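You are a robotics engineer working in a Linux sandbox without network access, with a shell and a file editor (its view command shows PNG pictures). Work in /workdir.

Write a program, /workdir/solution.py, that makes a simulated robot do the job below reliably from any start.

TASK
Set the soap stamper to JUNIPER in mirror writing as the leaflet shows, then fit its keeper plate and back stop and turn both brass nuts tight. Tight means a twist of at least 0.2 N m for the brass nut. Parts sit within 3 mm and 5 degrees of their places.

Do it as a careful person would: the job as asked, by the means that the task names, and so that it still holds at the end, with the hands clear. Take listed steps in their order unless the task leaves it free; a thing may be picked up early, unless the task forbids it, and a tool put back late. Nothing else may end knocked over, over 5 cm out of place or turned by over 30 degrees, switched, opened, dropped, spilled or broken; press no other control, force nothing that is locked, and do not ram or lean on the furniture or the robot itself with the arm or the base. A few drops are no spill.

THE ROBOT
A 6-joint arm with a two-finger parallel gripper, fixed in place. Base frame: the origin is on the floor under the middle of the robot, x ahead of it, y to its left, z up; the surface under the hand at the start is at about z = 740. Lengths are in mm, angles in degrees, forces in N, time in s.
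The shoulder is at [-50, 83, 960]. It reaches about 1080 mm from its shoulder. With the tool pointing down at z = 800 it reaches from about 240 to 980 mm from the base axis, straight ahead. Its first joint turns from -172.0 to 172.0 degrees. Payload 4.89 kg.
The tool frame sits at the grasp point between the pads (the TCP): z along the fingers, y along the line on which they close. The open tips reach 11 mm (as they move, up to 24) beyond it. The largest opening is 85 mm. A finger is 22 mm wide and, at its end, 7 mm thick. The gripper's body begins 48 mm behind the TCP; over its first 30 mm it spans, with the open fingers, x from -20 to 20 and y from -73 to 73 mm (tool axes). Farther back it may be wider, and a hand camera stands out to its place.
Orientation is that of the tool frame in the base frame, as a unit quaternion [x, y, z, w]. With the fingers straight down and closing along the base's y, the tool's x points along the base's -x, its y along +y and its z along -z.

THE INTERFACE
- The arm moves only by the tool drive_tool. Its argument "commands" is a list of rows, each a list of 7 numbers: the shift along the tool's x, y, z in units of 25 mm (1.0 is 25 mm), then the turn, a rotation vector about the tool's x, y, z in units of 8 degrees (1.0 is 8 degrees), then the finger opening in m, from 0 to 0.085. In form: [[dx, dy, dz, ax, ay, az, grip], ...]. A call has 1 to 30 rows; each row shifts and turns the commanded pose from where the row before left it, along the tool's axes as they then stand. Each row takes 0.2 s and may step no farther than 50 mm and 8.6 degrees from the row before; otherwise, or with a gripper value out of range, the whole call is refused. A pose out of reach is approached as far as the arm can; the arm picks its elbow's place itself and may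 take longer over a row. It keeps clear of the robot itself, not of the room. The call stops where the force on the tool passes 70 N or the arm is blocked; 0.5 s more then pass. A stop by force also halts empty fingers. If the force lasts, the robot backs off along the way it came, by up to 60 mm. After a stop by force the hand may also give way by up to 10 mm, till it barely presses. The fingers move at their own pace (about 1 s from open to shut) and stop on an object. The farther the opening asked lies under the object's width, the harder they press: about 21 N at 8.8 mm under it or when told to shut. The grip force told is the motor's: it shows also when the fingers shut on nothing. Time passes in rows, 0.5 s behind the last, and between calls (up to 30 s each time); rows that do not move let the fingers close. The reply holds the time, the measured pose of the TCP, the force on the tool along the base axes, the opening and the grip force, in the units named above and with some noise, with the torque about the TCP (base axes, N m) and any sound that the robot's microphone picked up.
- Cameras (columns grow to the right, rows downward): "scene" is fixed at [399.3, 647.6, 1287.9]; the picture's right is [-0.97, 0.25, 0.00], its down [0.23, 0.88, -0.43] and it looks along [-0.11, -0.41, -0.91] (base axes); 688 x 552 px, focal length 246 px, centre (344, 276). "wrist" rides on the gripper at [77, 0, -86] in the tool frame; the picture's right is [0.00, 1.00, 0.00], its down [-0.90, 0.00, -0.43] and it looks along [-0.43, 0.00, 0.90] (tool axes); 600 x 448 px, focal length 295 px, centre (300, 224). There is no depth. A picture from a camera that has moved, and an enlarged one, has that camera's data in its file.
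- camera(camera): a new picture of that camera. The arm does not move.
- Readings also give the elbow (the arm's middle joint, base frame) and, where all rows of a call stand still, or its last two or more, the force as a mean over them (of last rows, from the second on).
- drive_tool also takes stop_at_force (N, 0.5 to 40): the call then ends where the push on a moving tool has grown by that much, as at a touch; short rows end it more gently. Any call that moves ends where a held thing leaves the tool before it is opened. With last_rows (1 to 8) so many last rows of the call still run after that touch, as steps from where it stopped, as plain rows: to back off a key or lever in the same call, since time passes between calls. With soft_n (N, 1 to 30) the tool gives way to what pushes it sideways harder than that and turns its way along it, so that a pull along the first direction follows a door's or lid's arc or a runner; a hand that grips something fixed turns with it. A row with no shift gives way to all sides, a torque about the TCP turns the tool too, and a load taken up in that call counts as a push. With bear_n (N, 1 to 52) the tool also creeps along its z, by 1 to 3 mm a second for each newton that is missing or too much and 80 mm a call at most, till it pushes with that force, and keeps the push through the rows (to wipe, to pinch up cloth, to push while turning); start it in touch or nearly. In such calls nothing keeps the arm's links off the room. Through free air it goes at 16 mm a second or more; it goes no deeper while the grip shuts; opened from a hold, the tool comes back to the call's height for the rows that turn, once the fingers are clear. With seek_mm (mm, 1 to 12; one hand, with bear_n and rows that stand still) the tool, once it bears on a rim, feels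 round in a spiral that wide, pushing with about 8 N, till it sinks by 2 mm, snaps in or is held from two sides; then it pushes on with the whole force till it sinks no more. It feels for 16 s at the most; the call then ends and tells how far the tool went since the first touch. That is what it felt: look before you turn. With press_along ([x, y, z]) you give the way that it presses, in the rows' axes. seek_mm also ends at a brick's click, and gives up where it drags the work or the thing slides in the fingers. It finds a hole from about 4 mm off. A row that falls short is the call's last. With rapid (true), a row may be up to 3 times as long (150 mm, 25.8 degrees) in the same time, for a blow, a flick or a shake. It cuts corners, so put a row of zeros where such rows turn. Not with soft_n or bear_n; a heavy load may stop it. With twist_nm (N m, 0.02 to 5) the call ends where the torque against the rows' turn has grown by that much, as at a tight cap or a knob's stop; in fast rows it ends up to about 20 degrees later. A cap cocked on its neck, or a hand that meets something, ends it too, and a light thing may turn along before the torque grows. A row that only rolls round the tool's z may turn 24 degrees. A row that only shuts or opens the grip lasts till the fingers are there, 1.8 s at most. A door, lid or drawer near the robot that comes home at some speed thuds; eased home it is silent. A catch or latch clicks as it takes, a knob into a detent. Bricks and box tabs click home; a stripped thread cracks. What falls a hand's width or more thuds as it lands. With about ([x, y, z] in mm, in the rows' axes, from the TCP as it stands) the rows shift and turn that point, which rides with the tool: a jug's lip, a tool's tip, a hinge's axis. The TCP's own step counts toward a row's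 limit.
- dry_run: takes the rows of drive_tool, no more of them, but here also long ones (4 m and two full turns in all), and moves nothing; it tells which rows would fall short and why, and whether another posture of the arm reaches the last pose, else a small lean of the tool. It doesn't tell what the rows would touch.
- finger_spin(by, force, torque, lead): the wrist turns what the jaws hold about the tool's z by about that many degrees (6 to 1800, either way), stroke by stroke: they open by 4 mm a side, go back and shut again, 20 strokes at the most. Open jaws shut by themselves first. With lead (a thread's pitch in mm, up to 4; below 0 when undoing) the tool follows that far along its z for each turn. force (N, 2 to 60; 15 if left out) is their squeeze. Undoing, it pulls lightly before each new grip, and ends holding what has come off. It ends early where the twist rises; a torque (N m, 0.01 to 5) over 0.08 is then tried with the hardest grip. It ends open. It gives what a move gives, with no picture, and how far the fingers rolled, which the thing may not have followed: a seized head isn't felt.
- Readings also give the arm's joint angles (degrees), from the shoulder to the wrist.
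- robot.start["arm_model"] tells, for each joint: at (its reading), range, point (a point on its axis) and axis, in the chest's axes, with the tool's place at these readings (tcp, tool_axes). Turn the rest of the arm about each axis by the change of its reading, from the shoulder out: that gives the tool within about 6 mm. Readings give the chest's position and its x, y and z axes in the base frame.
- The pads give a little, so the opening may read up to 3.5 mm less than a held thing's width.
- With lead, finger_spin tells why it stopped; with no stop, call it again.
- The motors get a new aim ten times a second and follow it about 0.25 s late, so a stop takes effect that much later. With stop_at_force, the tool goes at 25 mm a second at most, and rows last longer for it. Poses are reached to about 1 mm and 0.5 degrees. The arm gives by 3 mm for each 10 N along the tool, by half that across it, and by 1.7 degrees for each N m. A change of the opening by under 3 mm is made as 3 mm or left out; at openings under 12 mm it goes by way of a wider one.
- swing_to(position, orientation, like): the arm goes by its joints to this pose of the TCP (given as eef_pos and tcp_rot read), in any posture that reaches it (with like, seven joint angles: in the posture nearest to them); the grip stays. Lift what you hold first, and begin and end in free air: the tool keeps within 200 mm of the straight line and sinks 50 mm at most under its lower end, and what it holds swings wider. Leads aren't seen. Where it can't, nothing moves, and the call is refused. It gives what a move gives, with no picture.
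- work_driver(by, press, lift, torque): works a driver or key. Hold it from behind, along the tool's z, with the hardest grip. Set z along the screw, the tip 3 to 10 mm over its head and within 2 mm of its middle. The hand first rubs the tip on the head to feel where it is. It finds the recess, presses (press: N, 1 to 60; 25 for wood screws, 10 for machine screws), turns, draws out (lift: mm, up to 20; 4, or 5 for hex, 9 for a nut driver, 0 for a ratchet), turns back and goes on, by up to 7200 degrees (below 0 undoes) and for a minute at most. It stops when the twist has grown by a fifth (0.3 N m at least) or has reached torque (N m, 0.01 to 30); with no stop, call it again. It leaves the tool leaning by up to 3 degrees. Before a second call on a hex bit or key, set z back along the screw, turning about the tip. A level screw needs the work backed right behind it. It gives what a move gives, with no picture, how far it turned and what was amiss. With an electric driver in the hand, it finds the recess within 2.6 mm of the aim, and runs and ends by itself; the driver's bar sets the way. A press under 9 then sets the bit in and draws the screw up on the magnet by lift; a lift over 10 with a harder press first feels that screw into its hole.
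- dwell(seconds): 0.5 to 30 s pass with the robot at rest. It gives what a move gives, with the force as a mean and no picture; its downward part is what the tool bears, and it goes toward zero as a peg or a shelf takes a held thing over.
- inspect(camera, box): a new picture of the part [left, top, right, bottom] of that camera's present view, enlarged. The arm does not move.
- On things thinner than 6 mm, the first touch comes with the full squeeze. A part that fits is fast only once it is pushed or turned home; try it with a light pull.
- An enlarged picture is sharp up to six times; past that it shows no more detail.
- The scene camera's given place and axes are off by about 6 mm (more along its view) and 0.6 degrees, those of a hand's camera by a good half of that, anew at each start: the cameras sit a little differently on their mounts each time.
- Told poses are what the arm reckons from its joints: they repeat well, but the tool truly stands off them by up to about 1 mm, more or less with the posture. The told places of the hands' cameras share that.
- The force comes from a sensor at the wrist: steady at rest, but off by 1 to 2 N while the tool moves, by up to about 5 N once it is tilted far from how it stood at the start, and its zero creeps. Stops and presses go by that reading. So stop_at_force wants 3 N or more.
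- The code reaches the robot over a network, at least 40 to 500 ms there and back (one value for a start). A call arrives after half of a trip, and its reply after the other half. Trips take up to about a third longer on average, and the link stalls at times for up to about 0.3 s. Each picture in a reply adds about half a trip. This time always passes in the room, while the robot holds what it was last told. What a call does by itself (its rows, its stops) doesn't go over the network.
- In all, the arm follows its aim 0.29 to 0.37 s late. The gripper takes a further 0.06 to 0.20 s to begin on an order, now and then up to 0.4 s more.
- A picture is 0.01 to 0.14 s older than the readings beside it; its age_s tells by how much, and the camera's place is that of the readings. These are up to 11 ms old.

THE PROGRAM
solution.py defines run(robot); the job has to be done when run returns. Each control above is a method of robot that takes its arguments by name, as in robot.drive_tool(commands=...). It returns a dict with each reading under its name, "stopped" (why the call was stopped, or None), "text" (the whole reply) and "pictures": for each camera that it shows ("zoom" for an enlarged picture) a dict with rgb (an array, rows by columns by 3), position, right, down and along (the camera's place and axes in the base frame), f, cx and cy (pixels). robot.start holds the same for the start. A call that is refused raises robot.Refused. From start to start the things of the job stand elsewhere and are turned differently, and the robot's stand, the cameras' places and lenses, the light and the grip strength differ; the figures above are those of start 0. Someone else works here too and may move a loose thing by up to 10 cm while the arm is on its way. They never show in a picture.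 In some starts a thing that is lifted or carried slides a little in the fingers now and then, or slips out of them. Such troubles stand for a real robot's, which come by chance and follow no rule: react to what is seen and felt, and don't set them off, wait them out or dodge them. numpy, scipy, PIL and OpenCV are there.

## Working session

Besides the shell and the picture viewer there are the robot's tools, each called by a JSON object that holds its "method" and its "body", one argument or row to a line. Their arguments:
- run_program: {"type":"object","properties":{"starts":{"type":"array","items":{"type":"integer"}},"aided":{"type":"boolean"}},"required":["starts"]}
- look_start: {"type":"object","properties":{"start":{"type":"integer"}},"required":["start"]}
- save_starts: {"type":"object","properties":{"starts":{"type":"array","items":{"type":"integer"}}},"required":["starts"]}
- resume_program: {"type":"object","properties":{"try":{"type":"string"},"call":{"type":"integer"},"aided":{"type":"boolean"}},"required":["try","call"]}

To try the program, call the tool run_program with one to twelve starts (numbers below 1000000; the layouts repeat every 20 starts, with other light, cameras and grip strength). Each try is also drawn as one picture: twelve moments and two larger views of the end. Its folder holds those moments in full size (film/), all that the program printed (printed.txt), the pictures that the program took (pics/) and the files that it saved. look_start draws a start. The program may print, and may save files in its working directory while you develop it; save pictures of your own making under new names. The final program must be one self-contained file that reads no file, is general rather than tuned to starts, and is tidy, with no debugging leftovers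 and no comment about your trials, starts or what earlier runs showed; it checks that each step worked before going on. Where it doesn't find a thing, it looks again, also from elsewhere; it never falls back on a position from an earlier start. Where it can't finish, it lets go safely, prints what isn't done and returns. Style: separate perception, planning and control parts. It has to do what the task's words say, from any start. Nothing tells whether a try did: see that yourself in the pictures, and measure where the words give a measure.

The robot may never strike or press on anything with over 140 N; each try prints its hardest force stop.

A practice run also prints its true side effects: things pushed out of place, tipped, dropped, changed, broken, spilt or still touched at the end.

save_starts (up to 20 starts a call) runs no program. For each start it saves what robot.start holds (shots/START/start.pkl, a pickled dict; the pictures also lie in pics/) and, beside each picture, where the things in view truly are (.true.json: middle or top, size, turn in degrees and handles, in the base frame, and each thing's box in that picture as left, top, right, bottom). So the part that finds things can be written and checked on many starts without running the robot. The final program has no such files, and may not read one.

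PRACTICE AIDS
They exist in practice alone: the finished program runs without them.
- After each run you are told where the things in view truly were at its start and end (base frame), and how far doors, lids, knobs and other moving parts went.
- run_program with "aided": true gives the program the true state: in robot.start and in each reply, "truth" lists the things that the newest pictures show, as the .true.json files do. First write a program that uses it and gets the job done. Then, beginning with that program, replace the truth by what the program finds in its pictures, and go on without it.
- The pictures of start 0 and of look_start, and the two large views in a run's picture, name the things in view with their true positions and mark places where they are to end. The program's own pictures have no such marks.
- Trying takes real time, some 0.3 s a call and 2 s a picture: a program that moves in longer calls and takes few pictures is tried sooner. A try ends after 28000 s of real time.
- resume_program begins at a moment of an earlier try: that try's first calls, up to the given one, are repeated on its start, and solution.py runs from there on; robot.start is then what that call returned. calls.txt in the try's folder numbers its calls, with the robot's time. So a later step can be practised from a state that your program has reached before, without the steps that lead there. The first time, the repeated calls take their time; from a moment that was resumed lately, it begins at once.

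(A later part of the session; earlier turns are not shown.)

```bash
cd /workdir && cat src/30_scene.py
```

```text
# =============================================================================
# Perception: finding and recognising things
# =============================================================================

def spun(bases, step, span=360):
    """Each base orientation at every heading."""
    return np.array([(turn(Z, a) @ base)[:3, :3] for base in bases for a in np.arange(0, span, step)])


def all_turns(count, spins):
    """Orientations whose z axes cover the sphere evenly, each with several spins about that axis."""
    k = np.arange(count) + 0.5
    height, around = 1 - 2 * k / count, k * math.pi * (3 - math.sqrt(5))
    axes = np.c_[np.sqrt(1 - height ** 2)[:, None] * np.c_[np.cos(around), np.sin(around)], height]
    return np.array([(swing(Z, axis) @ turn(Z, a))[:3, :3] for axis in axes for a in np.arange(spins) * 180 / spins])


# The ways in which each kind of thing rests on a level surface.
RESTS = {
    BLOCK: [np.eye(4), turn(Y, 90), turn(X, 90), turn(X, 106)],
    NUT: [np.eye(4), turn(X, 90), turn(X, 180)],
    STOP: [np.eye(4), turn(X, 90), turn(Y, 90), turn(X, 180)],
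    PLATE: [np.eye(4)],
}
RESTING_TURNS = {
    BLOCK: np.vstack([spun(RESTS[BLOCK][:1], 9, 180), spun(RESTS[BLOCK][1:], 9)]),
    NUT: np.vstack([spun(RESTS[NUT][::2], 360), spun(RESTS[NUT][1:2], 10)]),
    STOP: np.vstack([spun(RESTS[STOP][::3], 6, 180), spun(RESTS[STOP][1:3], 6)]),
    PLATE: spun(RESTS[PLATE], 4, 180),
}
ANY_TURNS = {BLOCK: all_turns(150, 12), NUT: all_turns(250, 1), STOP: all_turns(220, 15), PLATE: all_turns(220, 18)}
BODY_MIDDLES = {BLOCK: Z * NECK_TOP / 2, NUT: Z * (COLLAR_TOP + NUT_TOP) / 2, STOP: Z * (PEG_LENGTH + STOP_TOP) / 2}
CONFIRMED = 0.6         # the least score of a fit that is believed


def chroma(image):
    """Redness and blueness of each pixel, which shade changes little."""
    logs = np.log(np.asarray(image, np.float32) + 8)
    return logs[..., 0] - logs[..., 1], logs[..., 2] - logs[..., 1]


class TableMap:
    """The table from above, pieced together from overview pictures, with colours relative to the mat's."""

    CELL = 4.0
    ORIGIN = np.array([150.0, -600.0])
    SIZE = (240, 400)

    def __init__(self, views, height):
        self.points = self.ORIGIN + self.CELL * np.stack(np.indices(self.SIZE), -1)
        self.red, self.blue, self.light, nearness = np.zeros((4, *self.SIZE), np.float32)
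        places = np.dstack([self.points, np.full(self.SIZE, height)])
        for view in views:
            pixels = view.project(places)
            column, row = np.clip(np.round(pixels), 0, np.array(view.size) - 1).astype(int).transpose(2, 0, 1)
            seen = view.inside(pixels, 2) & ~view.silhouette(view.screens, 18)[row, column]
            colours = view.sample(pixels)
            red, blue = chroma(colours)
            mat = seen & (blue - red > np.percentile((blue - red)[seen], 70))
            near = seen / np.linalg.norm(places - view.eye, axis=-1)
            better = near > nearness
            nearness[better] = near[better]
            self.red[better] = (red - np.median(red[mat]))[better]
            self.blue[better] = (blue - np.median(blue[mat]))[better]
            self.light[better] = (colours.mean(-1) / np.median(colours[mat]))[better]
        self.seen = nearness > 0
        self.green = self.seen & (self.red + self.blue < -0.13) & (self.red < 0.16)
        self.wood = self.seen & (self.red > 0.23) & (self.blue < -0.2)
        self.mat = self.seen & (self.blue - self.red > -0.2) & ~self.green
        labels, _ = ndimage.label(ndimage.binary_opening(self.mat, iterations=2))
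        largest = np.argwhere(labels == 1 + np.bincount(labels.ravel(), minlength=2)[1:].argmax())
        self.outline = cv2.convexHull((self.ORIGIN + self.CELL * largest).astype(np.float32))
        hull = np.zeros(self.SIZE, np.uint8)
        cv2.fillConvexPoly(hull, cv2.convexHull(largest[:, ::-1].astype(np.int32)), 1)
        self.inland = ndimage.distance_transform_edt(hull) * self.CELL      # distance from the mat's border

    def at(self, field, places):
        cells = np.round((np.asarray(places)[..., :2] - self.ORIGIN) / self.CELL).astype(int)
        return field[np.clip(cells[..., 0], 0, self.SIZE[0] - 1), np.clip(cells[..., 1], 0, self.SIZE[1] - 1)]

    def peaks(self, mask, size, count):
        """The places on the mat round which a mask is densest."""
        density = ndimage.gaussian_filter((mask & (self.inland > 10)).astype(float), size / self.CELL)
        for _ in range(count):
            cell = np.unravel_index(density.argmax(), self.SIZE)
            if density[cell] < 0.02:
                return
            density[np.linalg.norm(self.points - self.points[cell], axis=-1) < 2.2 * size] = 0
            yield self.points[cell]

    def leaflet_feet(self):
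        """Likely middles and headings of the leaflet's lower edge: paper behind a line, mat before it."""
        paper = self.seen & ~self.mat & ~self.wood & (self.light > 0.6)
        offsets = self.CELL * (np.stack(np.indices((115, 115)), -1) - 57)
        found = []
        for angle in range(-45, 46, 3):
            behind, along = np.moveaxis(offsets @ turn(Z, angle)[:2, :2], -1, 0)
            band = (np.abs(along) < LEAFLET_WIDTH / 2) & (np.abs(behind) < 20)
            merit = np.minimum(*(cv2.filter2D(mask.astype(np.float32), -1, (band & side).astype(np.float32))
                                 for mask, side in ((paper, behind > 0), (self.mat, behind < 0))))
            cell = np.unravel_index(merit.argmax(), self.SIZE)
            found.append((merit[cell], self.points[cell], angle))
        return [(place, angle) for _, place, angle in sorted(found, key=lambda item: -item[0])[:4]]


class World:
    """What is known to stand on the table."""

    def __init__(self, table):
        self.table = self.told_table = table
        self.things = []
        self.map = None

    def all(self, kind):
        return [thing for thing in self.things if thing.kind is kind]

    def one(self, kind):
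        return next(iter(self.all(kind)), None)

    @property
    def bed(self):
        return self.one(BED)

    def on_bed(self, thing):
        """A thing's pose in the bed's frame."""
        return inverse(self.bed.pose) @ thing.pose

    def seated(self, seat):
        return next((thing for thing in self.things if thing.seat is seat), None)

    def add(self, thing):
        self.things.append(thing)
        return thing

    def forget(self, thing):
        if thing in self.things:
            self.things.remove(thing)

    def items(self, but=(), near=None, within=200):
        """(shape, pose) pairs of the things, optionally only of those near a point."""
        return [(thing.kind, thing.pose) for thing in self.things if thing not in but and
                (near is None or np.linalg.norm(thing.middle - near) < within + thing.kind.radius)]

    def floor(self, place, but=()):
        """The height of the surface on which a small thing would rest at a place."""
        heights = self.table + np.arange(0, 36, 0.5)
        column = np.c_[np.tile(place[:2], (len(heights), 1)), heights]
        filled = np.zeros(len(heights), bool)
        for thing in self.things:
            if thing.kind in (BED, TYPE_BOARD, FITTINGS_BOARD, PLATE) and thing not in but:
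                filled |= thing.kind.distance(apply(inverse(thing.pose), column)) < 0.3
        return heights[filled].max() if filled.any() else self.table


def best_views(views, point, radius, count):
    """The views that show most of a point's surroundings, clear of the hand; of those the nearest."""
    ring = np.c_[circle(point[0], point[1], radius, 12), np.full(12, point[2])]

    def merit(view):
        shown = view.inside(view.project(ring), 4)
        for shape, T in view.screens:
            shown &= ~shape.hides(apply(inverse(T), view.eye), apply(inverse(T), ring))
        return shown.mean() - np.linalg.norm(view.eye - point) / 500
    return sorted(views, key=merit, reverse=True)[:count]


def find_level(shape, places, floor, views):
    """The best fit of a large, level thing near any of some places."""
    fits = []
    for place in places:
        near = np.r_[place[:2], floor + shape.middle[2]]
        shown = best_views(views, near, shape.radius, 2)
        for view in shown:
            starts = search(shape, spun([np.eye(4)], 4), near, floor, [view], 60, keep=3)
            fits += [fit(shape, T, shown, (7, 4, 2, 1), RESTING, slide=2.5) for T in starts]
    return max(fits, key=lambda found: found.evidence, default=None)


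def find_leaflet(table_map, height, views):
    fits = []
    for place, angle in table_map.leaflet_feet():
        T = shift(*place, height + 1) @ turn(Z, angle - 90) @ turn(X, LEAFLET_SLOPE)
        shown = sorted(views, key=lambda view: abs(view.eye[1] - place[1]))[:2]
        fits += [fit(LEAFLET, T @ shift(x=slip), shown, (14, 8, 4), (30, 30, 1, 1, 1, 10), slide=3) for slip in (-20, 0, 20)]
    return max(fits, key=lambda found: found.evidence)


def find_fixtures(world, views):
    """Enter the leaflet, the bed, the keeper plate and the two boards in the world, as far as they show."""
    table_map = world.map = TableMap(views, world.table + 5)
    leaflet = find_leaflet(table_map, world.table, views)
    beyond = np.zeros(table_map.SIZE, bool)
    if leaflet.score > 0.25:
        world.add(Thing(LEAFLET, leaflet.pose))
        local = (table_map.points - leaflet.pose[:2, 3]) @ unit(leaflet.pose[:2, :2].T).T
        beyond = (local[..., 1] > 0) & (np.abs(local[..., 0]) < LEAFLET_WIDTH / 2 + local[..., 1])
    other = table_map.seen & ~table_map.mat & ~table_map.wood
    places = [*table_map.peaks(table_map.green & ~beyond, 45, 2), *table_map.peaks(other & ~beyond, 45, 2)]
    bed = find_level(BED, places, world.table, views)
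    if bed and bed.score > 0.5:
        world.add(Thing(BED, bed.pose))
    reds = list(table_map.peaks((table_map.red > 0.45) & (table_map.blue > -0.7) & ~beyond, 30, 2))
    plates = [find_level(PLATE, reds, world.table + height, views) for height in (RACK_TOP, 0)]
    plate = max(filter(None, plates), key=lambda found: found.evidence, default=None)
    if plate and plate.score > 0.4:
        world.add(Thing(PLATE, plate.pose))
    boards = []
    grid = np.array(list(itertools.product(range(-110, 111, 10), range(-60, 61, 10), [0])))
    for place in table_map.peaks(table_map.wood & ~beyond, 60, 4):
        board = find_level(TYPE_BOARD, [place], world.table, views)
        if (board.score > 0.4 and table_map.at(table_map.mat, apply(board.pose, grid)).mean() < 0.3 and
                all(np.linalg.norm(board.middle - known.middle) > 130 for known in boards + world.all(BED))):
            boards.append(board)

    def rack_merit(T):
        """How likely a board is to be the one with the racks, lying this way round."""
        shown, rails = best_views(views, T[:3, 3], 120, 1), apply(T, (0, -40, RACK_TOP))
        plain, racked = (Fit(shape, T, shown, world.items()).evidence for shape in (TYPE_BOARD, FITTINGS_BOARD))
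        return racked - plain + sum(100 for thing in world.all(PLATE) if np.linalg.norm(thing.middle - rails) < 30)
    ways = [(board, board.pose @ turn(Z, a)) for board in boards for a in (0, 180)]
    chosen, T = max(ways, key=lambda way: rack_merit(way[1]), default=(None, None))
    for board in boards:
        world.add(Thing(FITTINGS_BOARD, T) if board is chosen else Thing(TYPE_BOARD, board.pose))


def unexplained_spots(world, view):
    """Pixels of a view round which there are edges that no known thing accounts for, the clearest first."""
    rows, columns = np.indices(view.rgb.shape[:2])
    ground = view.on_plane(np.dstack([columns, rows]), world.table + 10)
    scale = view.scale_at(ground[len(ground) // 3, ground.shape[1] // 2])
    known = np.zeros(rows.shape, np.uint8)
    small = []
    for thing in world.things:
        if thing.kind in (BLOCK, NUT, STOP, LEAFLET):
            small.append((thing.kind, thing.pose))
        else:
            for pixel in visible_edges(thing.kind, thing.pose, view)[2]:
                cv2.circle(known, tuple(np.round(pixel).astype(int).tolist()), int(2.5 + 2.5 * scale), 1, -1)
    known = (known > 0) | view.silhouette(small, 2 + 4 * scale) | view.silhouette(view.screens, 8)
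    edges = (gradients(view.smooth)[0] > 0.06) & ~known & (world.map.at(world.map.inland, ground) > 8)
    density = cv2.GaussianBlur(edges.astype(np.float32), (0, 0), 8 * scale) * scale
    summits = (density == cv2.dilate(density, np.ones((int(12 * scale) | 1,) * 2, np.uint8))) & (density > 0.07)
    spots = np.argwhere(summits)
    return [spot[::-1].astype(float) for spot in spots[np.argsort(-density[summits])]]


def colour_suits(shape, T, view):
    """Whether the colours inside a shape's outline could be those of such a thing."""
    inside = view.silhouette([(shape, T)], -1) & ~view.silhouette(view.screens, 2)
    around = view.silhouette([(shape, T)], 8 * view.scale_at(T[:3, 3])) & ~inside
    if inside.sum() < 20:
        return True
    red, blue = chroma(view.smooth[inside])
    light = view.smooth[inside].mean(1)
    background = np.median(view.smooth[around].mean(1))
    tinted = np.median(red - blue)
    if shape is BLOCK:
        return abs(tinted) < 0.42 and np.percentile(light, 30) < 1.15 * background
    if shape is NUT:
        return np.percentile(-blue, 85) > 0.6 or np.median(light) > 225
    if shape is STOP:
        return np.percentile(np.hypot(red, blue), 60) < 0.33 and np.percentile(light, 70) > 0.85 * background
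    return np.median(red) > 0.25


def stands_free(shape, T, view, others):
    """Whether a shape at a pose is neither inside nor mostly behind other (shape, pose) pairs, nor made of their edges."""
    points = apply(T, shape.points[~shape.outline_only])        # without thin pegs, which may be in their holes
    if any(np.mean(other.distance(apply(inverse(place), points)) < -2) > 0.04 for other, place in others):
        return False
    _, _, pixels, normals = visible_edges(shape, T, view, others)
    scale, own = view.scale_at(T[:3, 3]), np.ones(len(pixels), bool)
    for other, place in others:
        _, _, known, across = visible_edges(other, place, view)
        apart = pixels[:, None] - known
        own &= ~((np.linalg.norm(apart, axis=2) < other.spacing * scale) & (np.abs((apart * across).sum(2)) < 0.8 * scale) &
                 (np.abs(normals @ across.T) > 0.97)).any(1)
    return own.sum() > 5 and edge_hits(view, pixels[own], normals[own], T[:3, 3]).sum() > 0.27 * len(visible_edges(shape, T, view)[0])


def rested(world, found, views, screens=(), but=()):
    """The fit made exact on the assumption that the thing rests level, if it is near that and fits as well."""
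    kind, T = (BLOCK if found.shape in LETTERED.values() else found.shape), found.pose
    up = T[2, :3]
    ups = [(rest @ turn(Z, a))[2, :3] for rest in RESTS[kind] for a in (0, 180)]
    if kind is NUT:
        ups = [Z, -Z, unit(up * (1, 1, 0))]
    nearest = max(ups, key=lambda other: other @ up)
    level = swing(T[:3, :3] @ nearest, Z, found.middle) @ T
    floor = world.floor(found.middle, but)
    if kind is STOP and nearest[2] > 0.9 and abs(kind.lowest(level) + PEG_LENGTH - world.table - RACK_TOP) < 1.2:
        floor = world.table + RACK_TOP - PEG_LENGTH
    if angle_between(nearest, up) > 7 or abs(floor - kind.lowest(level)) > 3:
        return found
    exact = fit(found.shape, lifted(level, floor - kind.lowest(level)), views, (1.5, 0.7), RESTING, screens=screens)
    return exact if exact.score > found.score - 0.04 else found


def locate(world, kind, near, views, radius=14, but=(), anyhow=False):
    """The best fit of a small thing near a point. With `anyhow` it need not rest level; that takes two views."""
    screens = [item for item in world.items(but, near, 60) if item[0] is not LEAFLET]
    standing = [(shape, T) for shape, T in screens if shape in (BLOCK, NUT, STOP)]
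    turns = np.vstack([RESTING_TURNS[kind], ANY_TURNS[kind]]) if anyhow else RESTING_TURNS[kind]
    size = kind.radius / 20
    fits = []
    for T in search(kind, turns, near, world.floor(near, but), views, radius, standing, keep=8 if anyhow else 5):
        middle = apply(T, kind.middle)
        if len(views) > 1:
            found = fit(kind, T, views, (2.5 * size, 1.5 * size, 0.7), screens=screens)
            fits.append(rested(world, found, views, screens, but))
            continue
        floors = {world.floor(middle + 5 * way, but) for way in (X, -X, Y, -Y)}
        if kind is STOP and T[2, 2] > 0.9:      # its pegs may hang in the holder
            floors |= {floor - PEG_LENGTH for floor in floors if floor > world.table + BOARD_TOP + PEG_LENGTH}
        for floor in floors:
            moved = views[0].on_plane(views[0].project(middle), middle[2] + floor - kind.lowest(T))
            fits.append(fit(kind, pose(moved - middle) @ T, views, (2.5 * size, 1.5 * size, 0.7), RESTING, screens=screens))
    if len(views) > 1 and fits and kind in BODY_MIDDLES:      # the same place taken up the other way round
        T = max(fits, key=lambda found: found.evidence).pose
        found = fit(kind, T @ turn(X, 180, BODY_MIDDLES[kind]), views, (2.5 * size, 1.5 * size, 0.7), screens=screens)
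        fits.append(rested(world, found, views, screens, but))
    for found in fits:
        if kind is BLOCK and found.score > 0.5 and any(read_letter(found.pose, view) for view in views):
            found.evidence *= 1.5
    fits.sort(key=lambda found: -found.evidence)
    return next((found for found in fits if kind.lowest(found.pose) > world.table - 4 and colour_suits(kind, found.pose, views[0])
                 and any(stands_free(kind, found.pose, view, screens) for view in views)), None)


GLYPHS = {letter: glyph(letter, 4)[2:-2, 2:-2].astype(np.float32) for letter in STROKES}


def read_letter(T, view):
    """The letter on a block's face and the block's pose with that letter upright; None where it isn't clear."""
    if angle_between(T[:3, 2], view.eye - T[:3, 3]) > 65:
        return None
    y, x = (np.indices((84, 68)) + 0.5) / 4
    face = view.sample(view.project(apply(T, np.dstack([x - 8.5, y - 10.5, np.full(x.shape, BLOCK_TOP)]))))
    face = np.ascontiguousarray(face.min(2))
    core = face[12:-12, 12:-12]
    face = np.clip(face, np.percentile(core, 35), np.percentile(core, 90))
    matches = [(cv2.matchTemplate(face[::way, ::way].copy(), shape, cv2.TM_CCOEFF_NORMED).max(), letter, way)
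               for letter, shape in GLYPHS.items() for way in ((1,) if letter in SAME_UPSIDE_DOWN else (1, -1))]
    (best, letter, way), (second, _, _) = sorted(matches, reverse=True)[:2]
    if best < 0.6 or best - second < 0.04:
        return None
    return letter, T @ turn(Z, 0 if way > 0 else 180)


def recognise(world, near, views, kinds, anyhow=False):
    """The thing of one of some kinds that the views show near a point, with its letter if that shows; or None."""
    fits = [locate(world, kind, near, views, min(0.75 * kind.radius, 45), anyhow=anyhow) for kind in kinds]
    fits = [found for found in fits if found and found.score > 0.5]
    if not fits:
        return None
    best = max(fits, key=lambda found: found.evidence * found.score ** 2)
    thing = Thing(best.shape, best.pose)
    thing.score = best.score
    if thing.kind is PLATE and thing.tilt > 90:
        thing.pose = thing.pose @ turn(X, 180, PLATE.middle)
    if thing.kind is BLOCK:
        reading = next(filter(None, (read_letter(best.pose, view) for view in views)), None)
        if reading and (thing.tilt < 45 or all(other.letter != reading[0] for other in world.things)):
            thing.letter, thing.pose = reading
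    return thing


def red_patch(world, view):
    """Where the largest red patch of a view lies, the leaflet aside; None if there is none."""
    red, blue = chroma(view.smooth)
    hidden = view.silhouette([*view.screens, *((thing.kind, thing.pose) for thing in world.all(LEAFLET))], 6)
    labels, _ = ndimage.label(widened((red > 0.7) & (blue > -0.7) & ~hidden, 2))
    sizes = np.bincount(labels.ravel(), minlength=2)[1:]
    if sizes.max() < 500:
        return None
    return view.on_plane(np.argwhere(labels == 1 + sizes.argmax()).mean(0)[::-1], world.table + 15)
```

```bash
cd /workdir && cat src/40_planning.py src/50_control.py
```

```text
# =============================================================================
# Planning
# =============================================================================

DOWN = pose(axes=np.diag([-1.0, 1.0, -1.0]))        # fingers down, the camera on the robot's side
HOVER = 55.0            # so far back from a grasp, the camera looks straight at the thing
CARRYING_HEIGHT = 43.0  # of a thing's underside over the table
TIP_CLEARANCE = 1.8     # of the fingertips over the surface that a thing rests on


class Kinematics:
    """The arm's six joints, from the model that the robot gives."""

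    def __init__(self, start):
        model = start["arm_model"]
        chest = pose(start["chest position"], np.transpose(start["chest axes"]))
        self.moving = [low < high for low, high in model["range"]]
        self.rest, limits, points, axes = (np.array(model[key], float)[self.moving] for key in ("at", "range", "point", "axis"))
        self.points, self.axes = apply(chest, points), unit(axes @ chest[:3, :3].T)
        self.tool = chest @ pose(model["tcp"], np.transpose(model["tool_axes"]))
        self.low, self.high = limits[:, 0] + 3, limits[:, 1] - 3
        self.low[2], self.low[4], self.high[4] = 15, 20, 160        # away from a straight elbow or wrist

    def chain(self, joints):
        """The tool's pose, and each joint's point and axis."""
        T, points, axes = np.eye(4), [], []
        for point, axis, change in zip(self.points, self.axes, joints - self.rest):
            points.append(apply(T, point))
            axes.append(T[:3, :3] @ axis)
            T = T @ turn(axis, change, point)
        return T @ self.tool, np.array(points), np.array(axes)

    def solve(self, goal, seed=None, slack=0.0):
        """Joint angles for a tool pose in the arm's usual posture, or None where there are none."""
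        if seed is None:
            joints = self.rest.copy()
            joints[0] += heading(goal[:3, 3] - self.points[0]) - heading(self.tool[:3, 3] - self.points[0])
            R = self.chain(joints)[0][:3, :3].T @ goal[:3, :3]
            joints[5] += math.degrees(math.atan2(R[1, 0] - R[0, 1], R[0, 0] + R[1, 1]))
        else:
            joints = seed.copy()
        for _ in range(25):
            T, points, axes = self.chain(joints)
            error = np.r_[goal[:3, 3] - T[:3, 3], 200 * rotvec_of(goal[:3, :3] @ T[:3, :3].T)]
            if np.linalg.norm(error) < 0.5:
                if seed is None:
                    joints[5] = (joints[5] + 180) % 360 - 180
                return joints if ((joints > self.low - slack) & (joints < self.high + slack)).all() else None
            J = np.c_[np.cross(axes, T[:3, 3] - points), 200 * axes].T
            step = np.degrees(np.linalg.solve(J.T @ J + 25 * np.eye(6), J.T @ error))
            joints += step / max(1.0, np.abs(step).max() / 20)
        return None

    def spheres(self, joints):
        """Centres and radii of spheres that cover the forearm and the wrist."""
        T, points, _ = self.chain(joints)
        bends = [*points[2:5], apply(T, (0, 0, -242))]
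        links = np.vstack([np.linspace(a, b, count) for a, b, count in zip(bends, bends[1:], (6, 3, 3))])
        body = apply(T, [(0, 0, z) for z in (-115, -145, -185)])
        return np.vstack([links, body]), np.r_[np.full(len(links), 72.0), 46.0, 48.0, 52.0]


@functools.lru_cache(maxsize=None)
def hand_points(opening):
    """Points all over the gripper, and the room that each wants: none at the fingertips."""
    points, room = [], []
    for k, box in enumerate(hand_boxes(opening)):
        spacing, margin = (3.8, 0.0) if k < 4 else (9.0, 4.0) if k < 8 else (12.0, 6.0)
        ranges = np.reshape(box, (3, 2))
        grid = np.array(list(itertools.product(*(np.linspace(a, b, math.ceil((b - a) / spacing) + 1) for a, b in ranges))))
        points.append(grid[np.isclose(grid[:, :, None], ranges).any((1, 2))])
        room.append(np.full(len(points[-1]), margin))
    return np.vstack(points), np.concatenate(room)


class Grasp:
    """A way to hold a thing: the tool's pose in the thing's frame, and the width between the pads."""

    def __init__(self, tool, width, drawback=0.0):
        self.tool, self.width, self.drawback = tool, width, drawback
        self.opening = width + 16       # before the fingers shut


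def grasp_at(tip, approach, closing, width, drawback=0.0):
    axes = np.column_stack([np.cross(closing, approach), closing, approach])
    return Grasp(pose(np.asarray(tip, float) - fingertip(width) * approach, axes), width, drawback)


def twins(thing):
    """The poses in which a thing would look and work just as in its own."""
    T = thing.pose
    if thing.kind is NUT:
        if 25 < thing.tilt < 155:
            return [T @ turn(Z, heading(np.cross(T[2, :3], Z)))]
        return [T @ turn(Z, a) for a in range(0, 180, 15)]
    if thing.kind is BLOCK and thing.letter not in tuple(SAME_UPSIDE_DOWN):
        return [T]
    return [T, T @ turn(Z, 180)]


def fitting_grasps(kind):
    """The grasps with which a kind of part can be put in its place."""
    if kind is BLOCK:       # by the neck, with the pads clear of the block before it; best seen from that side
        return [grasp_at((-4.8, 0, SHOULDER_TOP + 2), -Z, way * Y, NECK_DEPTH, 0.2 * (1 + way)) for way in (-1, 1)]
    if kind is PLATE:       # by its long edges, with the tips just above its underside
        return [grasp_at((0, 0, 1.0), -Z, way * Y, PLATE_WIDTH) for way in (-1, 1)]
    if kind is NUT:         # by the head, with the tips above the letters once it is down
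        return [grasp_at((0, 0, COLLAR_TOP + 1), -Z, way * Y, NUT_WIDTH) for way in (-1, 1)]
    return [grasp_at((0, 0, 34 + 11 * abs(math.sin(math.radians(slant)))), turn(Y, slant)[:3, :3] @ -Z, way * Y,
                     STOP_THICKNESS, abs(slant) / 50)       # by its faces, above the plate; slanting where it stands on end
            for slant in (0, 15, -15, 28, -28, 38, -38) for way in (-1, 1)]


# The pairs of opposite faces by which a thing can be moved: the axis through
# them, their distance and the part of the plane midway that the pads should cover.
FACES = {
    BLOCK: [(Y, BLOCK_DEPTH, (-7, 7, 0, 0, 0, SHOULDER_TOP)), (X, BLOCK_WIDTH, (0, 0, -9, 9, 0, NECK_TOP)),
            (Z, BLOCK_TOP, (-5, 5, -7, 7, 13.5, 13.5))],
    NUT: [(X, NUT_WIDTH, (0, 0, -4, 4, COLLAR_TOP, NUT_TOP))],
    STOP: [(Y, STOP_THICKNESS, (-12, 12, 0, 0, 20, 40)), (Z, STOP_TOP - PEG_LENGTH, (-12, 12, -7, 7, 30, 30))],
    PLATE: [(Y, PLATE_WIDTH, (-11, 11, 0, 0, 0, PLATE_THICKNESS))],
}
# The directions of a thing that may be set upwards, with the number of turns that it then still needs.
STANCES = {
    BLOCK: [(Z, 0), (X, 1), (-X, 1), (Y, 1), (-Y, 1), (-Z, 2)],
    NUT: [(Z, 0), (Y, 1), (-Y, 1), (-Z, 2)],
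    STOP: [(Z, 0.8), (X, 1), (-X, 1), (Y, 2), (-Y, 2)],
    PLATE: [(Z, 0)],
}


def seated_grasp(kind, face, approach, closing, ups):
    """The grasp that covers most of a face and keeps the tips off the ground with any of `ups` upwards."""
    _, width, box = face
    samples = np.array(list(itertools.product(*(np.linspace(a, b, 9 if b > a else 1) for a, b in np.reshape(box, (3, 2))))))
    across = np.cross(closing, approach)
    best, most = None, 0.25
    for offset in sorted(np.arange(-8, 8.5), key=abs):
        start = samples.mean(0) + offset * across
        depth = min(9.0, *((start @ up - 11 * abs(across @ up) - (kind.corners @ up).min() - TIP_CLEARANCE) / -(approach @ up)
                           for up in ups))
        tip = start + depth * approach
        covered = np.mean((np.abs((samples - tip) @ across) <= 11) & ((samples - tip) @ approach <= 0))
        if covered > most + 0.02:
            best, most = grasp_at(tip, approach, closing, width), covered
    return best


def lean_cost(approach, closing, up):
    """How awkward a leaning hand is; with the camera on its low side it cannot lean as far."""
    lean = angle_between(-approach, up)
    limit = 68 if np.cross(closing, approach) @ up > 0 else 42
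    return (lean / limit) ** 2 if lean <= limit else math.inf


class Planner:
    """Chooses grasps, viewpoints and paths that keep the arm clear of what is known."""

    def __init__(self, world, kinematics, mount):
        self.world, self.kinematics, self.mount = world, kinematics, mount

    def room(self, points, margins, but=()):
        """The least distance of points from the table and the things on it, less the points' margins."""
        least = (points[:, 2] - margins).min() - self.world.table
        for thing in self.world.things:
            near = np.linalg.norm(points - thing.middle, axis=1) - margins < thing.kind.radius + 25
            if thing not in but and near.any():
                least = min(least, (thing.kind.distance(apply(inverse(thing.pose), points[near])) - margins[near]).min())
        return least

    def clearance(self, tool, opening, joints=None, but=(), load=None):
        """The room round the hand, with what it holds (shape, pose in the hand) and, given the joints, the arm."""
        points, margins = hand_points(round(opening))
        parts = [(apply(tool, points), margins)]
        if load:
            parts.append((apply(tool @ load[1], load[0].points), np.zeros(len(load[0].points))))
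        if joints is not None:
            parts.append(self.kinematics.spheres(joints))
        return self.room(*(np.concatenate(column) for column in zip(*parts)), but)

    def allows(self, tool, opening, room=0.5, but=()):
        """Whether the arm reaches a pose and has room there."""
        if self.clearance(tool, opening, but=but) < room:
            return False
        joints = self.kinematics.solve(tool)
        return joints is not None and self.room(*self.kinematics.spheres(joints), but) >= room

    def can_grasp(self, T, grasp, thing):
        """Whether the hand can come down on a thing at pose T and shut; the grasp's opening is set to suit."""
        tool = T @ grasp.tool
        if not (self.allows(tool, grasp.width, 0.3, [thing]) and self.allows(tool @ shift(z=-HOVER), grasp.width + 16, 5, [thing])):
            return False
        for play, room in ((16, 1.0), (11, 0.7), (7, 0.3)):
            grasp.opening = grasp.width + play
            if all(self.clearance(tool @ shift(z=-back), grasp.opening, but=[thing]) >= room for back in (0, 8, 18, 32)):
                return True
        return False

    def fitting(self, thing, seat):
        """A pose among a thing's twins and a grasp with which it can be taken and put on its seat."""
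        options = []
        for T in twins(thing):
            for grasp in fitting_grasps(thing.kind):
                lean = lean_cost(*(T @ grasp.tool)[:3, [2, 1]].T, Z)
                if lean < math.inf and abs((T @ grasp.tool)[2, 1]) < 0.5:
                    backward = (T @ grasp.tool)[0, 0] + (seat @ grasp.tool)[0, 0] * (thing.kind is not NUT)
                    options.append((grasp.drawback + lean + 0.05 * backward, T, grasp))
        for _, T, grasp in sorted(options, key=lambda option: option[0]):
            tool = seat @ grasp.tool
            if thing.kind is not NUT and not all(self.allows(lifted(tool, up), grasp.width, -1, [thing]) for up in (0, HOVER)):
                continue
            if self.can_grasp(T, grasp, thing):
                return T, grasp
        return None

    def free_sites(self, near, moved):
        """Open places on the mat for a thing that is moved, the most open and nearest first."""
        table_map = self.world.map
        places = table_map.points[::6, ::6][table_map.inland[::6, ::6] > 45]
        points = np.c_[places, np.full(len(places), self.world.table + 5)]
        free = np.full(len(points), 130.0)
        for thing in self.world.things:
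            if thing is not moved:
                free = np.minimum(free, thing.kind.distance(apply(inverse(thing.pose), points)))
        reach = np.linalg.norm(places - self.kinematics.points[0, :2], axis=1)
        cost = np.linalg.norm(places - near[:2], axis=1) - 3 * free + 2 * np.maximum(np.abs(reach - 560) - 150, 0)
        sites = []
        for i in np.argsort(cost):
            if free[i] > moved.kind.radius + 22 and all(np.linalg.norm(places[i] - site) > 70 for site in sites):
                sites.append(places[i])
        return sites[:10]

    def placing(self, thing, grasp, up, near):
        """A pose on the open mat in which a thing can be set down with its direction `up` upwards."""
        level = swing(up, Z) if up[2] > -0.99 else turn(X, 180)
        level = lifted(level, self.world.table - thing.kind.lowest(level))
        tool, middle = level @ grasp.tool, apply(level, thing.kind.middle)
        spare = apply(tool, hand_points(round(grasp.width))[0])[:, 2].min() - self.world.table - 0.1
        for site in self.free_sites(near, thing):
            outward = heading(site - self.kinematics.points[0, :2])
            for aside in (0, 30, -30, 60, -60, 90, -90, 120, -120, 150, -150, 180):
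                spin = turn(Z, outward + 180 + aside - heading(tool[:3, 0] * np.sign(tool[2, 0] + 0.1)), middle)
                T = shift(*(site - middle[:2])) @ spin @ level
                there = T @ grasp.tool
                if (self.allows(there, grasp.width, min(0.3, spare), [thing]) and
                        all(self.allows(step, grasp.width + 16, 1, [thing]) for step in (there @ shift(z=-HOVER), lifted(there, 40)))):
                    return T
        return None

    def turning(self, thing):
        """A twin pose, a grasp and a pose on the mat that bring a thing nearer to standing upright in the open."""
        options = []
        for T in twins(thing)[:1 if thing.kind is not NUT else None]:
            up = T[2, :3]
            for rank, face in enumerate(FACES[thing.kind]):
                axis = face[0]
                if abs(axis @ up) > 0.6:
                    continue
                for angle, side in itertools.product(range(-66, 67, 6), (1, -1)):
                    approach = turn(axis, angle)[:3, :3] @ -unit(up - (up @ axis) * axis)
                    for new_up, turns in STANCES[thing.kind]:
                        cost = 1.2 * lean_cost(approach, side * axis, up) + lean_cost(approach, side * axis, new_up)
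                        if abs(new_up @ axis) < 0.1 and cost < math.inf:
                            options.append((3 * turns + cost + 0.1 * rank, T, face, approach, side * axis, new_up))
        for _, T, face, approach, closing, new_up in sorted(options, key=lambda option: option[0]):
            grasp = seated_grasp(thing.kind, face, approach, closing, [T[2, :3], new_up])
            if grasp and self.can_grasp(T, grasp, thing):
                goal = self.placing(thing, grasp, new_up, thing.middle)
                if goal is not None:
                    return T, grasp, goal
        return None

    def obstacle(self, thing):
        """A loose part of the job without which there would be room to move a thing; None if there is none."""
        others = [other for other in self.world.things if other is not thing and other.kind in (BLOCK, NUT, STOP) and
                  not other.seat and other.letter in (None, *WORD) and np.linalg.norm(other.middle - thing.middle) < 120]
        for other in sorted(others, key=lambda other: np.linalg.norm(other.middle - thing.middle)):
            self.world.forget(other)
            plan = self.turning(thing)
            self.world.add(other)
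            if plan and self.turning(other):
                return other
        return None

    def burdens(self, thing):
        """The small things that lean on a thing or lie over it."""
        return [other for other in self.world.things
                if other is not thing and other.kind in (BLOCK, NUT, STOP) and not other.seat and other.tilt > 3 and
                any(thing.kind.distance(apply(inverse(lifted(thing.pose, up)), apply(other.pose, other.kind.points))).min() < 1
                    for up in range(2, 40, 4))]

    def viewpoint(self, point, distance, azimuths, leans=(0,)):
        """A tool pose whose camera looks at a point, from the first of the azimuths that will do."""
        for azimuth, lean in itertools.product(azimuths, leans):
            tool = turn(Z, azimuth - 180) @ turn(Y, -lean) @ DOWN
            tool[:3, 3] = point - apply(tool @ self.mount.true, (0, 0, distance))
            if self.allows(tool, 85, 15):
                return tool
        return None

    def traverse(self, start, goal, joints, opening, load, but):
        """Poses along a straight line on which the wrist turns the way that its joints allow; None if blocked."""
        first, last = self.kinematics.solve(start, joints, slack=3), self.kinematics.solve(goal)
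        if first is None or last is None:
            return None
        count = math.ceil(max(gap_between(start, goal)[0] / 30, np.abs(last - first)[3:].max() / 7.5, 1))
        path, axis = [], self.kinematics.points[0]
        for share in np.arange(1, count + 1) / count:
            joints = first + share * (last - first)
            T, position = self.kinematics.chain(joints)[0], start[:3, 3] + share * (goal[:3, 3] - start[:3, 3])
            T = turn(Z, heading(position - axis) - heading(T[:3, 3] - axis)) @ T
            T = goal if share == 1 else pose(position, T[:3, :3])
            joints = self.kinematics.solve(T, joints, slack=2.5)
            if joints is None or self.clearance(T, opening, joints, but, load) < (12 if share < 1 else 2):
                return None
            path.append(T)
        return path

    def route(self, start, joints, goal, opening, load=None, but=()):
        """Legs that lead up, across and down to a pose, as low as there is room for; None if there is no way."""
        joints = np.array(joints)[self.kinematics.moving]
        inward = (start[:3, 3] + goal[:3, 3]) / 2
        inward[0] = min(inward[0], 480)
        lowest = 0.0
        if load and gap_between(start, goal)[0] > 30:       # carry it over any block that may have been missed
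            lowest = max(T[2, 3] + self.world.table + CARRYING_HEIGHT - load[0].lowest(T @ load[1]) for T in (start, goal))
        for detour, rise in itertools.product((False, True), (0, 15, 30, 50, 80, 130, 200)):
            height = max(min(start[2, 3], goal[2, 3]), lowest) + rise
            a, b = (lifted(T, max(0, height - T[2, 3])) for T in (start, goal))
            if self.clearance(a, opening, but=but, load=load) < 6:
                continue
            stops = [a, pose((*inward[:2], max(a[2, 3], b[2, 3])), DOWN[:3, :3]), b] if detour else [a, b]
            legs = [self.traverse(p, q, self.kinematics.solve(p) if k else joints, opening, load, but)
                    for k, (p, q) in enumerate(zip(stops, stops[1:]))]
            if all(legs):
                return [[a]] * int(a[2, 3] > start[2, 3]) + legs + [[goal]] * int(b[2, 3] > goal[2, 3])
        return None


# =============================================================================
# Control
# =============================================================================

class Mishap(Exception):
    """A step went wrong, in a way that another try may put right."""


class Slipped(Mishap):
    """The thing in the hand has fallen out of it."""

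    def __init__(self, thing):
        super().__init__(f"the {thing.name} slipped from the fingers")
        self.thing = thing


class Jammed(Mishap):
    """A part does not go into its seat."""


class Arm:
    """Moves the tool and the fingers, and keeps the latest readings."""

    def __init__(self, robot):
        self.robot = robot
        self.opening = 85.0         # as last ordered
        self.load = None            # the thing in the hand
        self.hold = None            # its pose in the tool frame
        self.width = 0.0            # the opening with which it is held
        self.note(robot.start)

    def note(self, reply):
        self.stands_at(pose(reply["eef_pos"], Rotation.from_quat(reply["tcp_rot"]).as_matrix()))
        self.joints, self.gap = reply["joint angles"], reply["finger_gap"]
        self.force, self.torque = np.array(reply["force"]), np.array(reply["wrist_torque"])
        self.stopped, self.text = reply["stopped"], reply["text"]
        if self.load and ("left the tool" in (self.stopped or "") or self.gap < self.width - 6):
            thing, self.load = self.load, None
            raise Slipped(thing)

    def stands_at(self, T):
        self.pose = T
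        if self.load:
            self.load.pose = T @ self.hold

    def rows(self, path, step, turn_step=8.0):
        rows, here = [], self.pose
        for goal in path:
            distance, angle = gap_between(here, goal)
            count = max(1, math.ceil(max(distance / step, angle / turn_step)))
            R, spin = here[:3, :3], rotvec_of(here[:3, :3].T @ goal[:3, :3]) / count
            for _ in range(count):
                rows.append([*(R.T @ (goal[:3, 3] - here[:3, 3]) / count / 25), *(np.degrees(spin) / 8), self.opening / 1000])
                R = R @ rotation(spin)
            here = goal
        return np.array(rows).tolist()

    def drive(self, rows, **options):
        """Run rows in as many calls as they take; returns why the arm stopped early, if it did."""
        for first in range(0, len(rows), 30):
            self.note(self.robot.drive_tool(commands=rows[first:first + 30], **options))
            if self.stopped:
                break
        return self.stopped

    def still(self, count):
        return [[0.0] * 6 + [self.opening / 1000]] * count

    def move(self, path, step=35.0):
        """Follow poses through free air."""
        if self.drive(self.rows(path, step)):
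            raise Mishap(f"a move was stopped: {self.stopped}")
        if gap_between(self.pose, path[-1])[0] > 15:
            raise Mishap("a move fell short")

    def feel(self, goal, force, step=2.0):
        """Go slowly towards a pose until something pushes back; returns the distance that is left."""
        self.drive(self.rows([goal], step), stop_at_force=force)
        return gap_between(self.pose, goal)[0]

    def seek(self, force, radius):
        """Press down and feel round until what the hand holds sinks in."""
        down = (-Z @ self.pose[:3, :3]).tolist()
        self.drive(self.still(10), bear_n=force, seek_mm=radius, press_along=down)

    def spin(self, degrees, **options):
        """Turn a nut between the fingers, which end open; returns how far they rolled."""
        reply = self.robot.finger_spin(by=degrees, lead=math.copysign(THREAD_PITCH, degrees), **options)
        self.note(reply)
        self.opening = self.gap
        return reply["fingers rolled"]

    def fingers(self, opening):
        self.opening = float(np.clip(opening, 0, 85))
        self.drive(self.still(1))


class Eyes:
    """Takes the wrist camera's pictures."""

    def __init__(self, robot, arm):
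        self.robot, self.arm = robot, arm
        self.first = robot.start["pictures"]["wrist"]
        self.mount = Mount(inverse(arm.pose) @ camera_pose(self.first))

    def view(self, reply, name):
        view = View(reply["pictures"][name], self.mount, [(hand_shape(self.arm.gap), np.eye(4))])
        self.arm.stands_at(view.tool)
        return view

    def wide(self):
        return self.view(self.robot.camera(camera="wrist"), "wrist")

    def close(self, point, radius):
        """An enlarged picture of what lies within `radius` of a point."""
        size = np.array(np.shape(self.first["rgb"])[1::-1])
        camera = Camera(self.arm.pose, self.mount, self.first["f"], (self.first["cx"], self.first["cy"]), size)
        half = size / 2 * np.clip(2 * radius * camera.scale_at(point) / size[1], 1 / 6, 1)
        centre = np.clip(camera.project(point), half, size - half)
        box = np.round(np.r_[centre - half, centre + half]).astype(int).tolist()
        return self.view(self.robot.inspect(camera="wrist", box=box), "zoom")
```

```bash
cd /workdir && cat src/60_scout.py
```

```text
class Pilot:
    """Takes the arm along planned ways."""

    def __init__(self, arm, planner):
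        self.arm, self.planner = arm, planner

    def azimuth_of_base(self, point):
        return heading(self.planner.kinematics.points[0] - point)

    def go(self, goal, opening=None):
        """Go to a pose; an empty hand takes its new opening once it has risen."""
        arm = self.arm
        load = (arm.load.kind, arm.hold) if arm.load else None
        legs = self.planner.route(arm.pose, arm.joints, goal, max(arm.gap, opening or 0), load, [arm.load])
        if legs is None:
            raise Mishap("there is no free way for the arm")
        for leg in legs:
            rising = len(leg) == 1 < len(legs) and leg[0][2, 3] > arm.pose[2, 3]
            if opening is not None and not rising:
                arm.opening = opening
            arm.move(leg, 25 if arm.load else 40)

    def aim_camera(self, point, distance, azimuth, leans=(0, 15, 30)):
        """Bring the camera to look at a point from about an azimuth; returns whether there was room for that."""
        azimuths = [azimuth + change for change in (0, 20, -20, 45, -45, 75, -75)]
        goal = self.planner.viewpoint(point, distance, azimuths, leans)
        if goal is not None:
            self.go(goal, None if self.arm.load else 85)
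        return goal is not None


# =============================================================================
# The job: looking
# =============================================================================

SMALL = (BLOCK, NUT, STOP)


class Scout:
    """Looks round with the wrist camera and keeps the world up to date."""

    def __init__(self, world, eyes, pilot):
        self.world, self.eyes, self.pilot, self.arm = world, eyes, pilot, pilot.arm
        self.dismissed = []         # places that looked like a thing but were none
        self.last_seen = None       # where the thing lost last used to be

    # -- the first look round -------------------------------------------------

    def overview(self, shifted=0.0):
        """Wide pictures of the whole work place, from high above it."""
        lanes = [-100 + shifted, 230 + shifted, 550 + shifted][::1 if self.arm.pose[1, 3] < 230 else -1]
        views = []
        for x, y in [(470, y) for y in lanes] + [(640, y) for y in lanes[::-1]]:
            self.pilot.go(shift(x, y, self.world.table + 330) @ DOWN, 85)
            views.append(self.eyes.wide())
        return views

    def survey(self):
        """Find the large things, calibrate the camera on the bed, and find the small things round the boards."""
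        world, views = self.world, []
        for shifted in (0, -150):
            views += self.overview(shifted)
            world.things = []
            find_fixtures(world, views)
            if all(world.one(kind) for kind in (BED, PLATE, TYPE_BOARD, FITTINGS_BOARD)):
                break
        if not world.bed:
            raise Mishap("the bed is not to be seen")
        self.calibrate()
        for thing in world.things:
            if thing.kind is not BED:
                shown = best_views(views, thing.middle, thing.kind.radius, 3)
                start = lifted(thing.pose, world.table - world.told_table)
                found = fit(thing.kind, start, shown, (9, 5, 2.5, 1), (30, 30, 0.01, 0.01, 0.01, 30), slide=1.0)
                thing.pose, thing.score, thing.sure = found.pose, found.score, found.score > CONFIRMED
        for place in self.round_boards():
            self.look_over(place)

    def calibrate(self):
        """Find the camera's mounting error and the table's height from pictures taken all round the bed."""
        bed, views = self.world.bed, []
        for azimuth, lean in ((180, 22), (270, -18), (5, 0), (95, -18), (140, 10)):
            if self.pilot.aim_camera(bed.middle, 270, azimuth, (lean, 0, 15)):
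                views.append(self.eyes.close(bed.middle, 125))
        for reach in ((12, 8, 5, 3), (2, 1.2, 0.7, 0.7)):
            start = lifted(bed.pose, self.world.table - bed.pose[2, 3])
            found = fit(BED, start, views, reach, (30, 30, 0.7, 0.1, 0.1, 30), slide=0.3, mount=self.eyes.mount)
            bed.pose = found.pose
        if found.score < 0.5:
            raise Mishap("the camera could not be calibrated")
        self.world.table = bed.pose[2, 3]

    # -- finding small things -------------------------------------------------

    def round_boards(self):
        """Places to look at so as to see the boards and what lies beside them."""
        boards = [thing.middle for thing in self.world.things if thing.kind in (TYPE_BOARD, FITTINGS_BOARD)]
        places = [middle + (-10, side * 80, 0) for middle in boards for side in (-1, 1)]
        return sorted(places, key=lambda place: place[1])

    def kinds_sought(self):
        return [kind for kind, count in zip(SMALL, (99, 2, 1)) if sum(thing.sure for thing in self.world.all(kind)) < count]

    def look_over(self, place, azimuth=180, effort=0, enough=lambda: False):
        """Look at a place and enter the things round it that are not known yet.

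        Effort 1 also searches on the bed and the plate; effort 2 examines every mark that fits nothing.
        """
        world = self.world
        if not self.pilot.aim_camera(place, 370, azimuth):
            return
        view = self.eyes.wide()
        if not world.one(PLATE) and (patch := red_patch(world, view)) is not None:
            self.examine(patch, [PLATE])
            if enough() or not self.pilot.aim_camera(place, 370, azimuth):
                return
            view = self.eyes.wide()
        busy = view.silhouette([(thing.kind, thing.pose) for thing in world.things if thing.kind in (BED, PLATE)], 2)
        unfitting = []
        for pixel in unexplained_spots(world, view):
            point = view.on_plane(pixel, world.floor(view.on_plane(pixel, world.table + 15)) + 12)
            known = view.silhouette([(thing.kind, thing.pose) for thing in world.things if thing.kind in SMALL], 3)
            column, row = pixel.astype(int)
            if (np.linalg.norm((point - place)[:2]) > 230 or known[row, column] or (busy[row, column] and not effort) or
                    any(np.linalg.norm(point - other) < 12 for other in self.dismissed)):
                continue
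            if not self.glance(point, self.kinds_sought()):
                unfitting.append(point)
            if (thing := enough()) and thing.sure:
                break
        for thing in sorted(world.things, key=lambda thing: -thing.score):
            if thing.kind in SMALL and not thing.sure:
                self.make_sure(thing)
        for point in unfitting:
            if effort < 2 or enough() or not self.examine(point, self.kinds_sought()):
                self.dismissed.append(point)

    def enter(self, thing):
        """Add a thing to the world unless it is a known one."""
        others = [other for other in self.world.things if other.kind in SMALL and thing.kind in SMALL]
        if all(other.kind.distance(apply(inverse(other.pose), thing.middle)) > 3 for other in others):
            return self.world.add(thing)
        return None

    def glance(self, point, kinds):
        """Enter what one enlarged picture from here shows at a point; only plainly upright things are then sure."""
        thing = recognise(self.world, point, [self.eyes.close(point, max(55, kinds[-1].radius))], kinds)
        if thing is None:
            return None
        thing.sure = bool(thing.score > 0.72 and thing.tilt < 3 and (thing.letter or thing.kind is NUT))
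        return self.enter(thing)

    def examine(self, point, kinds):
        """Look closely from two sides at what lies at a point, in whatever pose, and enter it."""
        radius, views = max(kind.radius for kind in kinds), []
        for aside in (-45, 45):
            if self.pilot.aim_camera(point, 200 + radius, self.pilot.azimuth_of_base(point) + aside, (8, 20, 32, 0)):
                views.append(self.eyes.close(point, 1.2 * radius + 20))
        thing = recognise(self.world, point, views, kinds, anyhow=True) if len(views) > 1 else None
        if thing is None or thing.score < CONFIRMED:
            return None
        thing.sure = True
        return self.enter(thing)

    def make_sure(self, thing):
        """Replace a doubtful thing by what a close look shows."""
        self.world.forget(thing)
        others = [kind for kind in self.kinds_sought() if kind is not thing.kind]
        if not (self.examine(thing.middle, [thing.kind]) or (others and self.examine(thing.middle, others))):
            self.dismissed.append(thing.middle)

    def read(self, block):
        """Look at the face of a lying block from its side; returns whether its letter could be read."""
        face = apply(block.pose, (0, 0, BLOCK_TOP))
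        if abs(block.pose[2, 2]) < 0.6 and self.pilot.aim_camera(face, 220, heading(block.pose[:3, 2]), (25, 12, 0)):
            view = self.eyes.close(block.middle, 40)
            found = fit(BLOCK, block.pose, [view], (2, 1, 0.7), RESTING, screens=self.world.items([block], face, 60))
            reading = read_letter(found.pose, view)
            if reading and all(other.letter != reading[0] for other in self.world.things):
                block.letter, block.pose = reading
        return block.letter is not None

    def lose(self, thing):
        self.world.forget(thing)
        self.last_seen = np.r_[thing.middle[:2], self.world.table]

    def searches(self):
        """Places to look at, with an azimuth and an effort: the likeliest first."""
        if self.last_seen is not None:
            for azimuth, effort in ((180, 1), (110, 1), (250, 2)):
                self.dismissed = []
                yield self.last_seen, azimuth, effort
        table_map = self.world.map
        grid = [np.r_[place, self.world.table] for place in table_map.points[::55, ::55].reshape(-1, 2)
                if table_map.at(table_map.inland, place) > 0]
        for azimuth, effort in ((180, 1), (130, 2)):
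            self.dismissed = []
            for place in self.round_boards() + grid:
                yield place, azimuth, effort

    def find(self, choose):
        """The thing that `choose` picks from the world, looking further and harder until there is one."""
        searches = self.searches()
        while True:
            thing = choose()
            if thing and thing.sure:
                return thing
            if thing:
                self.make_sure(thing)
            elif search_ := next(searches, None):
                self.look_over(*search_, enough=choose)
            else:
                raise Mishap("it is not to be found")

    # -- following what is known ----------------------------------------------

    def track(self, thing):
        """Fit a thing's pose anew in a close picture; it is lost if it is not where it was."""
        view = self.eyes.close(thing.middle, thing.kind.radius + 12)
        screens = self.world.items([thing], thing.middle, 60)
        found = fit(thing.shape, thing.pose, [view], (3, 1.5, 0.7), RESTING, screens=screens)
        thing.score = found.score
        if found.score < CONFIRMED:
            self.lose(thing)
            raise Mishap(f"the {thing.name} is not where it was")
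        thing.pose = found.pose

    def track_nut(self, nut):
        """Measure how far a nut on its stud is above its seat; it is lost if it is not on the stud."""
        self.follow_bed()
        seat, view = self.world.bed.pose @ nut.seat.pose, self.eyes.close(nut.middle, NUT.radius + 14)
        screens = self.world.items([nut], nut.middle, 60)
        fits = [fit(NUT, lifted(seat, up), [view], (2, 1, 0.7), (0.25, 0.25, 10, 0.2, 0.2, 1), screens=screens) for up in range(0, 13, 3)]
        found = max(fits, key=lambda found: found.evidence)
        nut.score = found.score
        if found.score < CONFIRMED:
            self.lose(nut)
            raise Mishap("the nut is not on its stud")
        nut.pose = pose(found.pose[:3, 3], nut.pose[:3, :3])
        return found.pose[2, 3] - seat[2, 3]

    def unconfirmed(self, row):
        """Those blocks of the row that no view shows on their seats with their letters the right way up."""
        world, doubtful = self.world, list(row)
        for aside in (0, 70, -70):
            middle = apply(world.bed.pose, (0, 0, BED_TOP + BLOCK_TOP))
            if doubtful and self.pilot.aim_camera(middle, 210, self.pilot.azimuth_of_base(middle) + aside, (-10, 0, 15)):
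                self.follow_bed()
                view = self.eyes.close(apply(world.bed.pose, (0, 0, BED_TOP + BLOCK_TOP)), 60)
                for block in list(doubtful):
                    found = fit(block.shape, block.pose, [view], (2, 1, 0.7), RESTING, screens=world.items([block], block.middle, 60))
                    letter, upright = read_letter(found.pose, view) or (None, found.pose)
                    distance, angle = gap_between(upright, world.bed.pose @ block.seat.pose)
                    if letter == block.letter and distance < 2.8 and angle < 4.5:
                        block.pose = found.pose
                        doubtful.remove(block)
        return doubtful

    def move_bed(self, T):
        bed = self.world.bed
        change = T @ inverse(bed.pose)
        for thing in self.world.things:
            if thing is bed or thing.seat:
                thing.pose = change @ thing.pose

    def track_bed(self, views):
        """Fit the bed's pose anew; returns whether it is still about where it was."""
        bed = self.world.bed
        level = shift(*bed.pose[:2, 3], self.world.table) @ turn(Z, heading(bed.pose[:3, 0]))
        screens = self.world.items([bed], bed.middle, 0)
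        found = fit(BED, level, views, (5, 2.5, 1.2, 0.6), (30, 30, 0.5, 0.15, 0.15, 30), screens=screens, slide=0.05)
        bed.score = found.score
        if found.score > 0.55:
            self.move_bed(found.pose)
        return found.score > 0.55

    def find_bed(self):
        """Look for the bed round where it was."""
        bed = self.world.bed
        for azimuth in (180, 120, 240):
            if self.pilot.aim_camera(bed.middle, 400, azimuth):
                places = [bed.middle + (x, y, 0) for x in (-55, 55) for y in (-55, 55)]
                found = find_level(BED, places, self.world.table, [self.eyes.wide()])
                if found and found.score > 0.4:
                    self.move_bed(found.pose)
                    if self.track_bed([self.eyes.close(bed.middle, 130)]):
                        return
        raise Mishap("the bed is not to be found")

    def follow_bed(self):
        """Fit the bed's pose anew from where the hand is, to which it returns if it has to look from elsewhere."""
        if not self.track_bed([self.eyes.wide()]):
            before, here = self.world.bed.pose, self.arm.pose
            self.find_bed()
            self.pilot.go(self.world.bed.pose @ inverse(before) @ here)

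    def track_load(self, views, carried):
        """Measure how the thing in the hand sits; returns whether it could be made out.

        Pictures from one place tell distance badly, so each measurement leaves the thing one way to be off:
        where it still rests, across the fingers; once it has been carried, downwards, and it may have pivoted.
        """
        arm, thing = self.arm, self.arm.load
        closing, tip = arm.pose[:3, 1], apply(arm.pose, (0, 0, fingertip(arm.gap) - 5))
        across = unit(np.cross(closing, Z))
        frame = np.column_stack([across, closing, np.cross(across, closing)])
        spread = (0.12, 0.5, 3, 0.3, 1, 0.5) if carried else (3, 1, 0.12, 0.3, 1, 0.5)
        steady = best = fit(thing.shape, thing.pose, views, (2, 1, 0.6), spread, frame, slide=0.05)
        for drop, angle in itertools.product((0, 3, 6), (-12, 0, 12)) if carried else ():
            start = shift(z=-drop) @ turn(closing, angle, tip) @ thing.pose
            found = fit(thing.shape, start, views, (2.5, 1.2, 0.6), (0.25, 0.5, 3, 0.3, 15, 0.5), frame, slide=0.05)
            if found.evidence > max(best.evidence, 1.25 * steady.evidence + 3):
                best = found
        thing.score = best.score
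        if best.score > 0.45:
            thing.pose, arm.hold = best.pose, inverse(arm.pose) @ best.pose
        return best.score > 0.45

    def load_views(self):
        """Pictures of the thing in the hand and of what lies under it."""
        thing = self.arm.load
        close = self.eyes.close(thing.middle - (0, 0, 10), min(thing.kind.radius, 50) + 22)
        return [close, self.eyes.wide()] if thing.kind is PLATE else [close]
```

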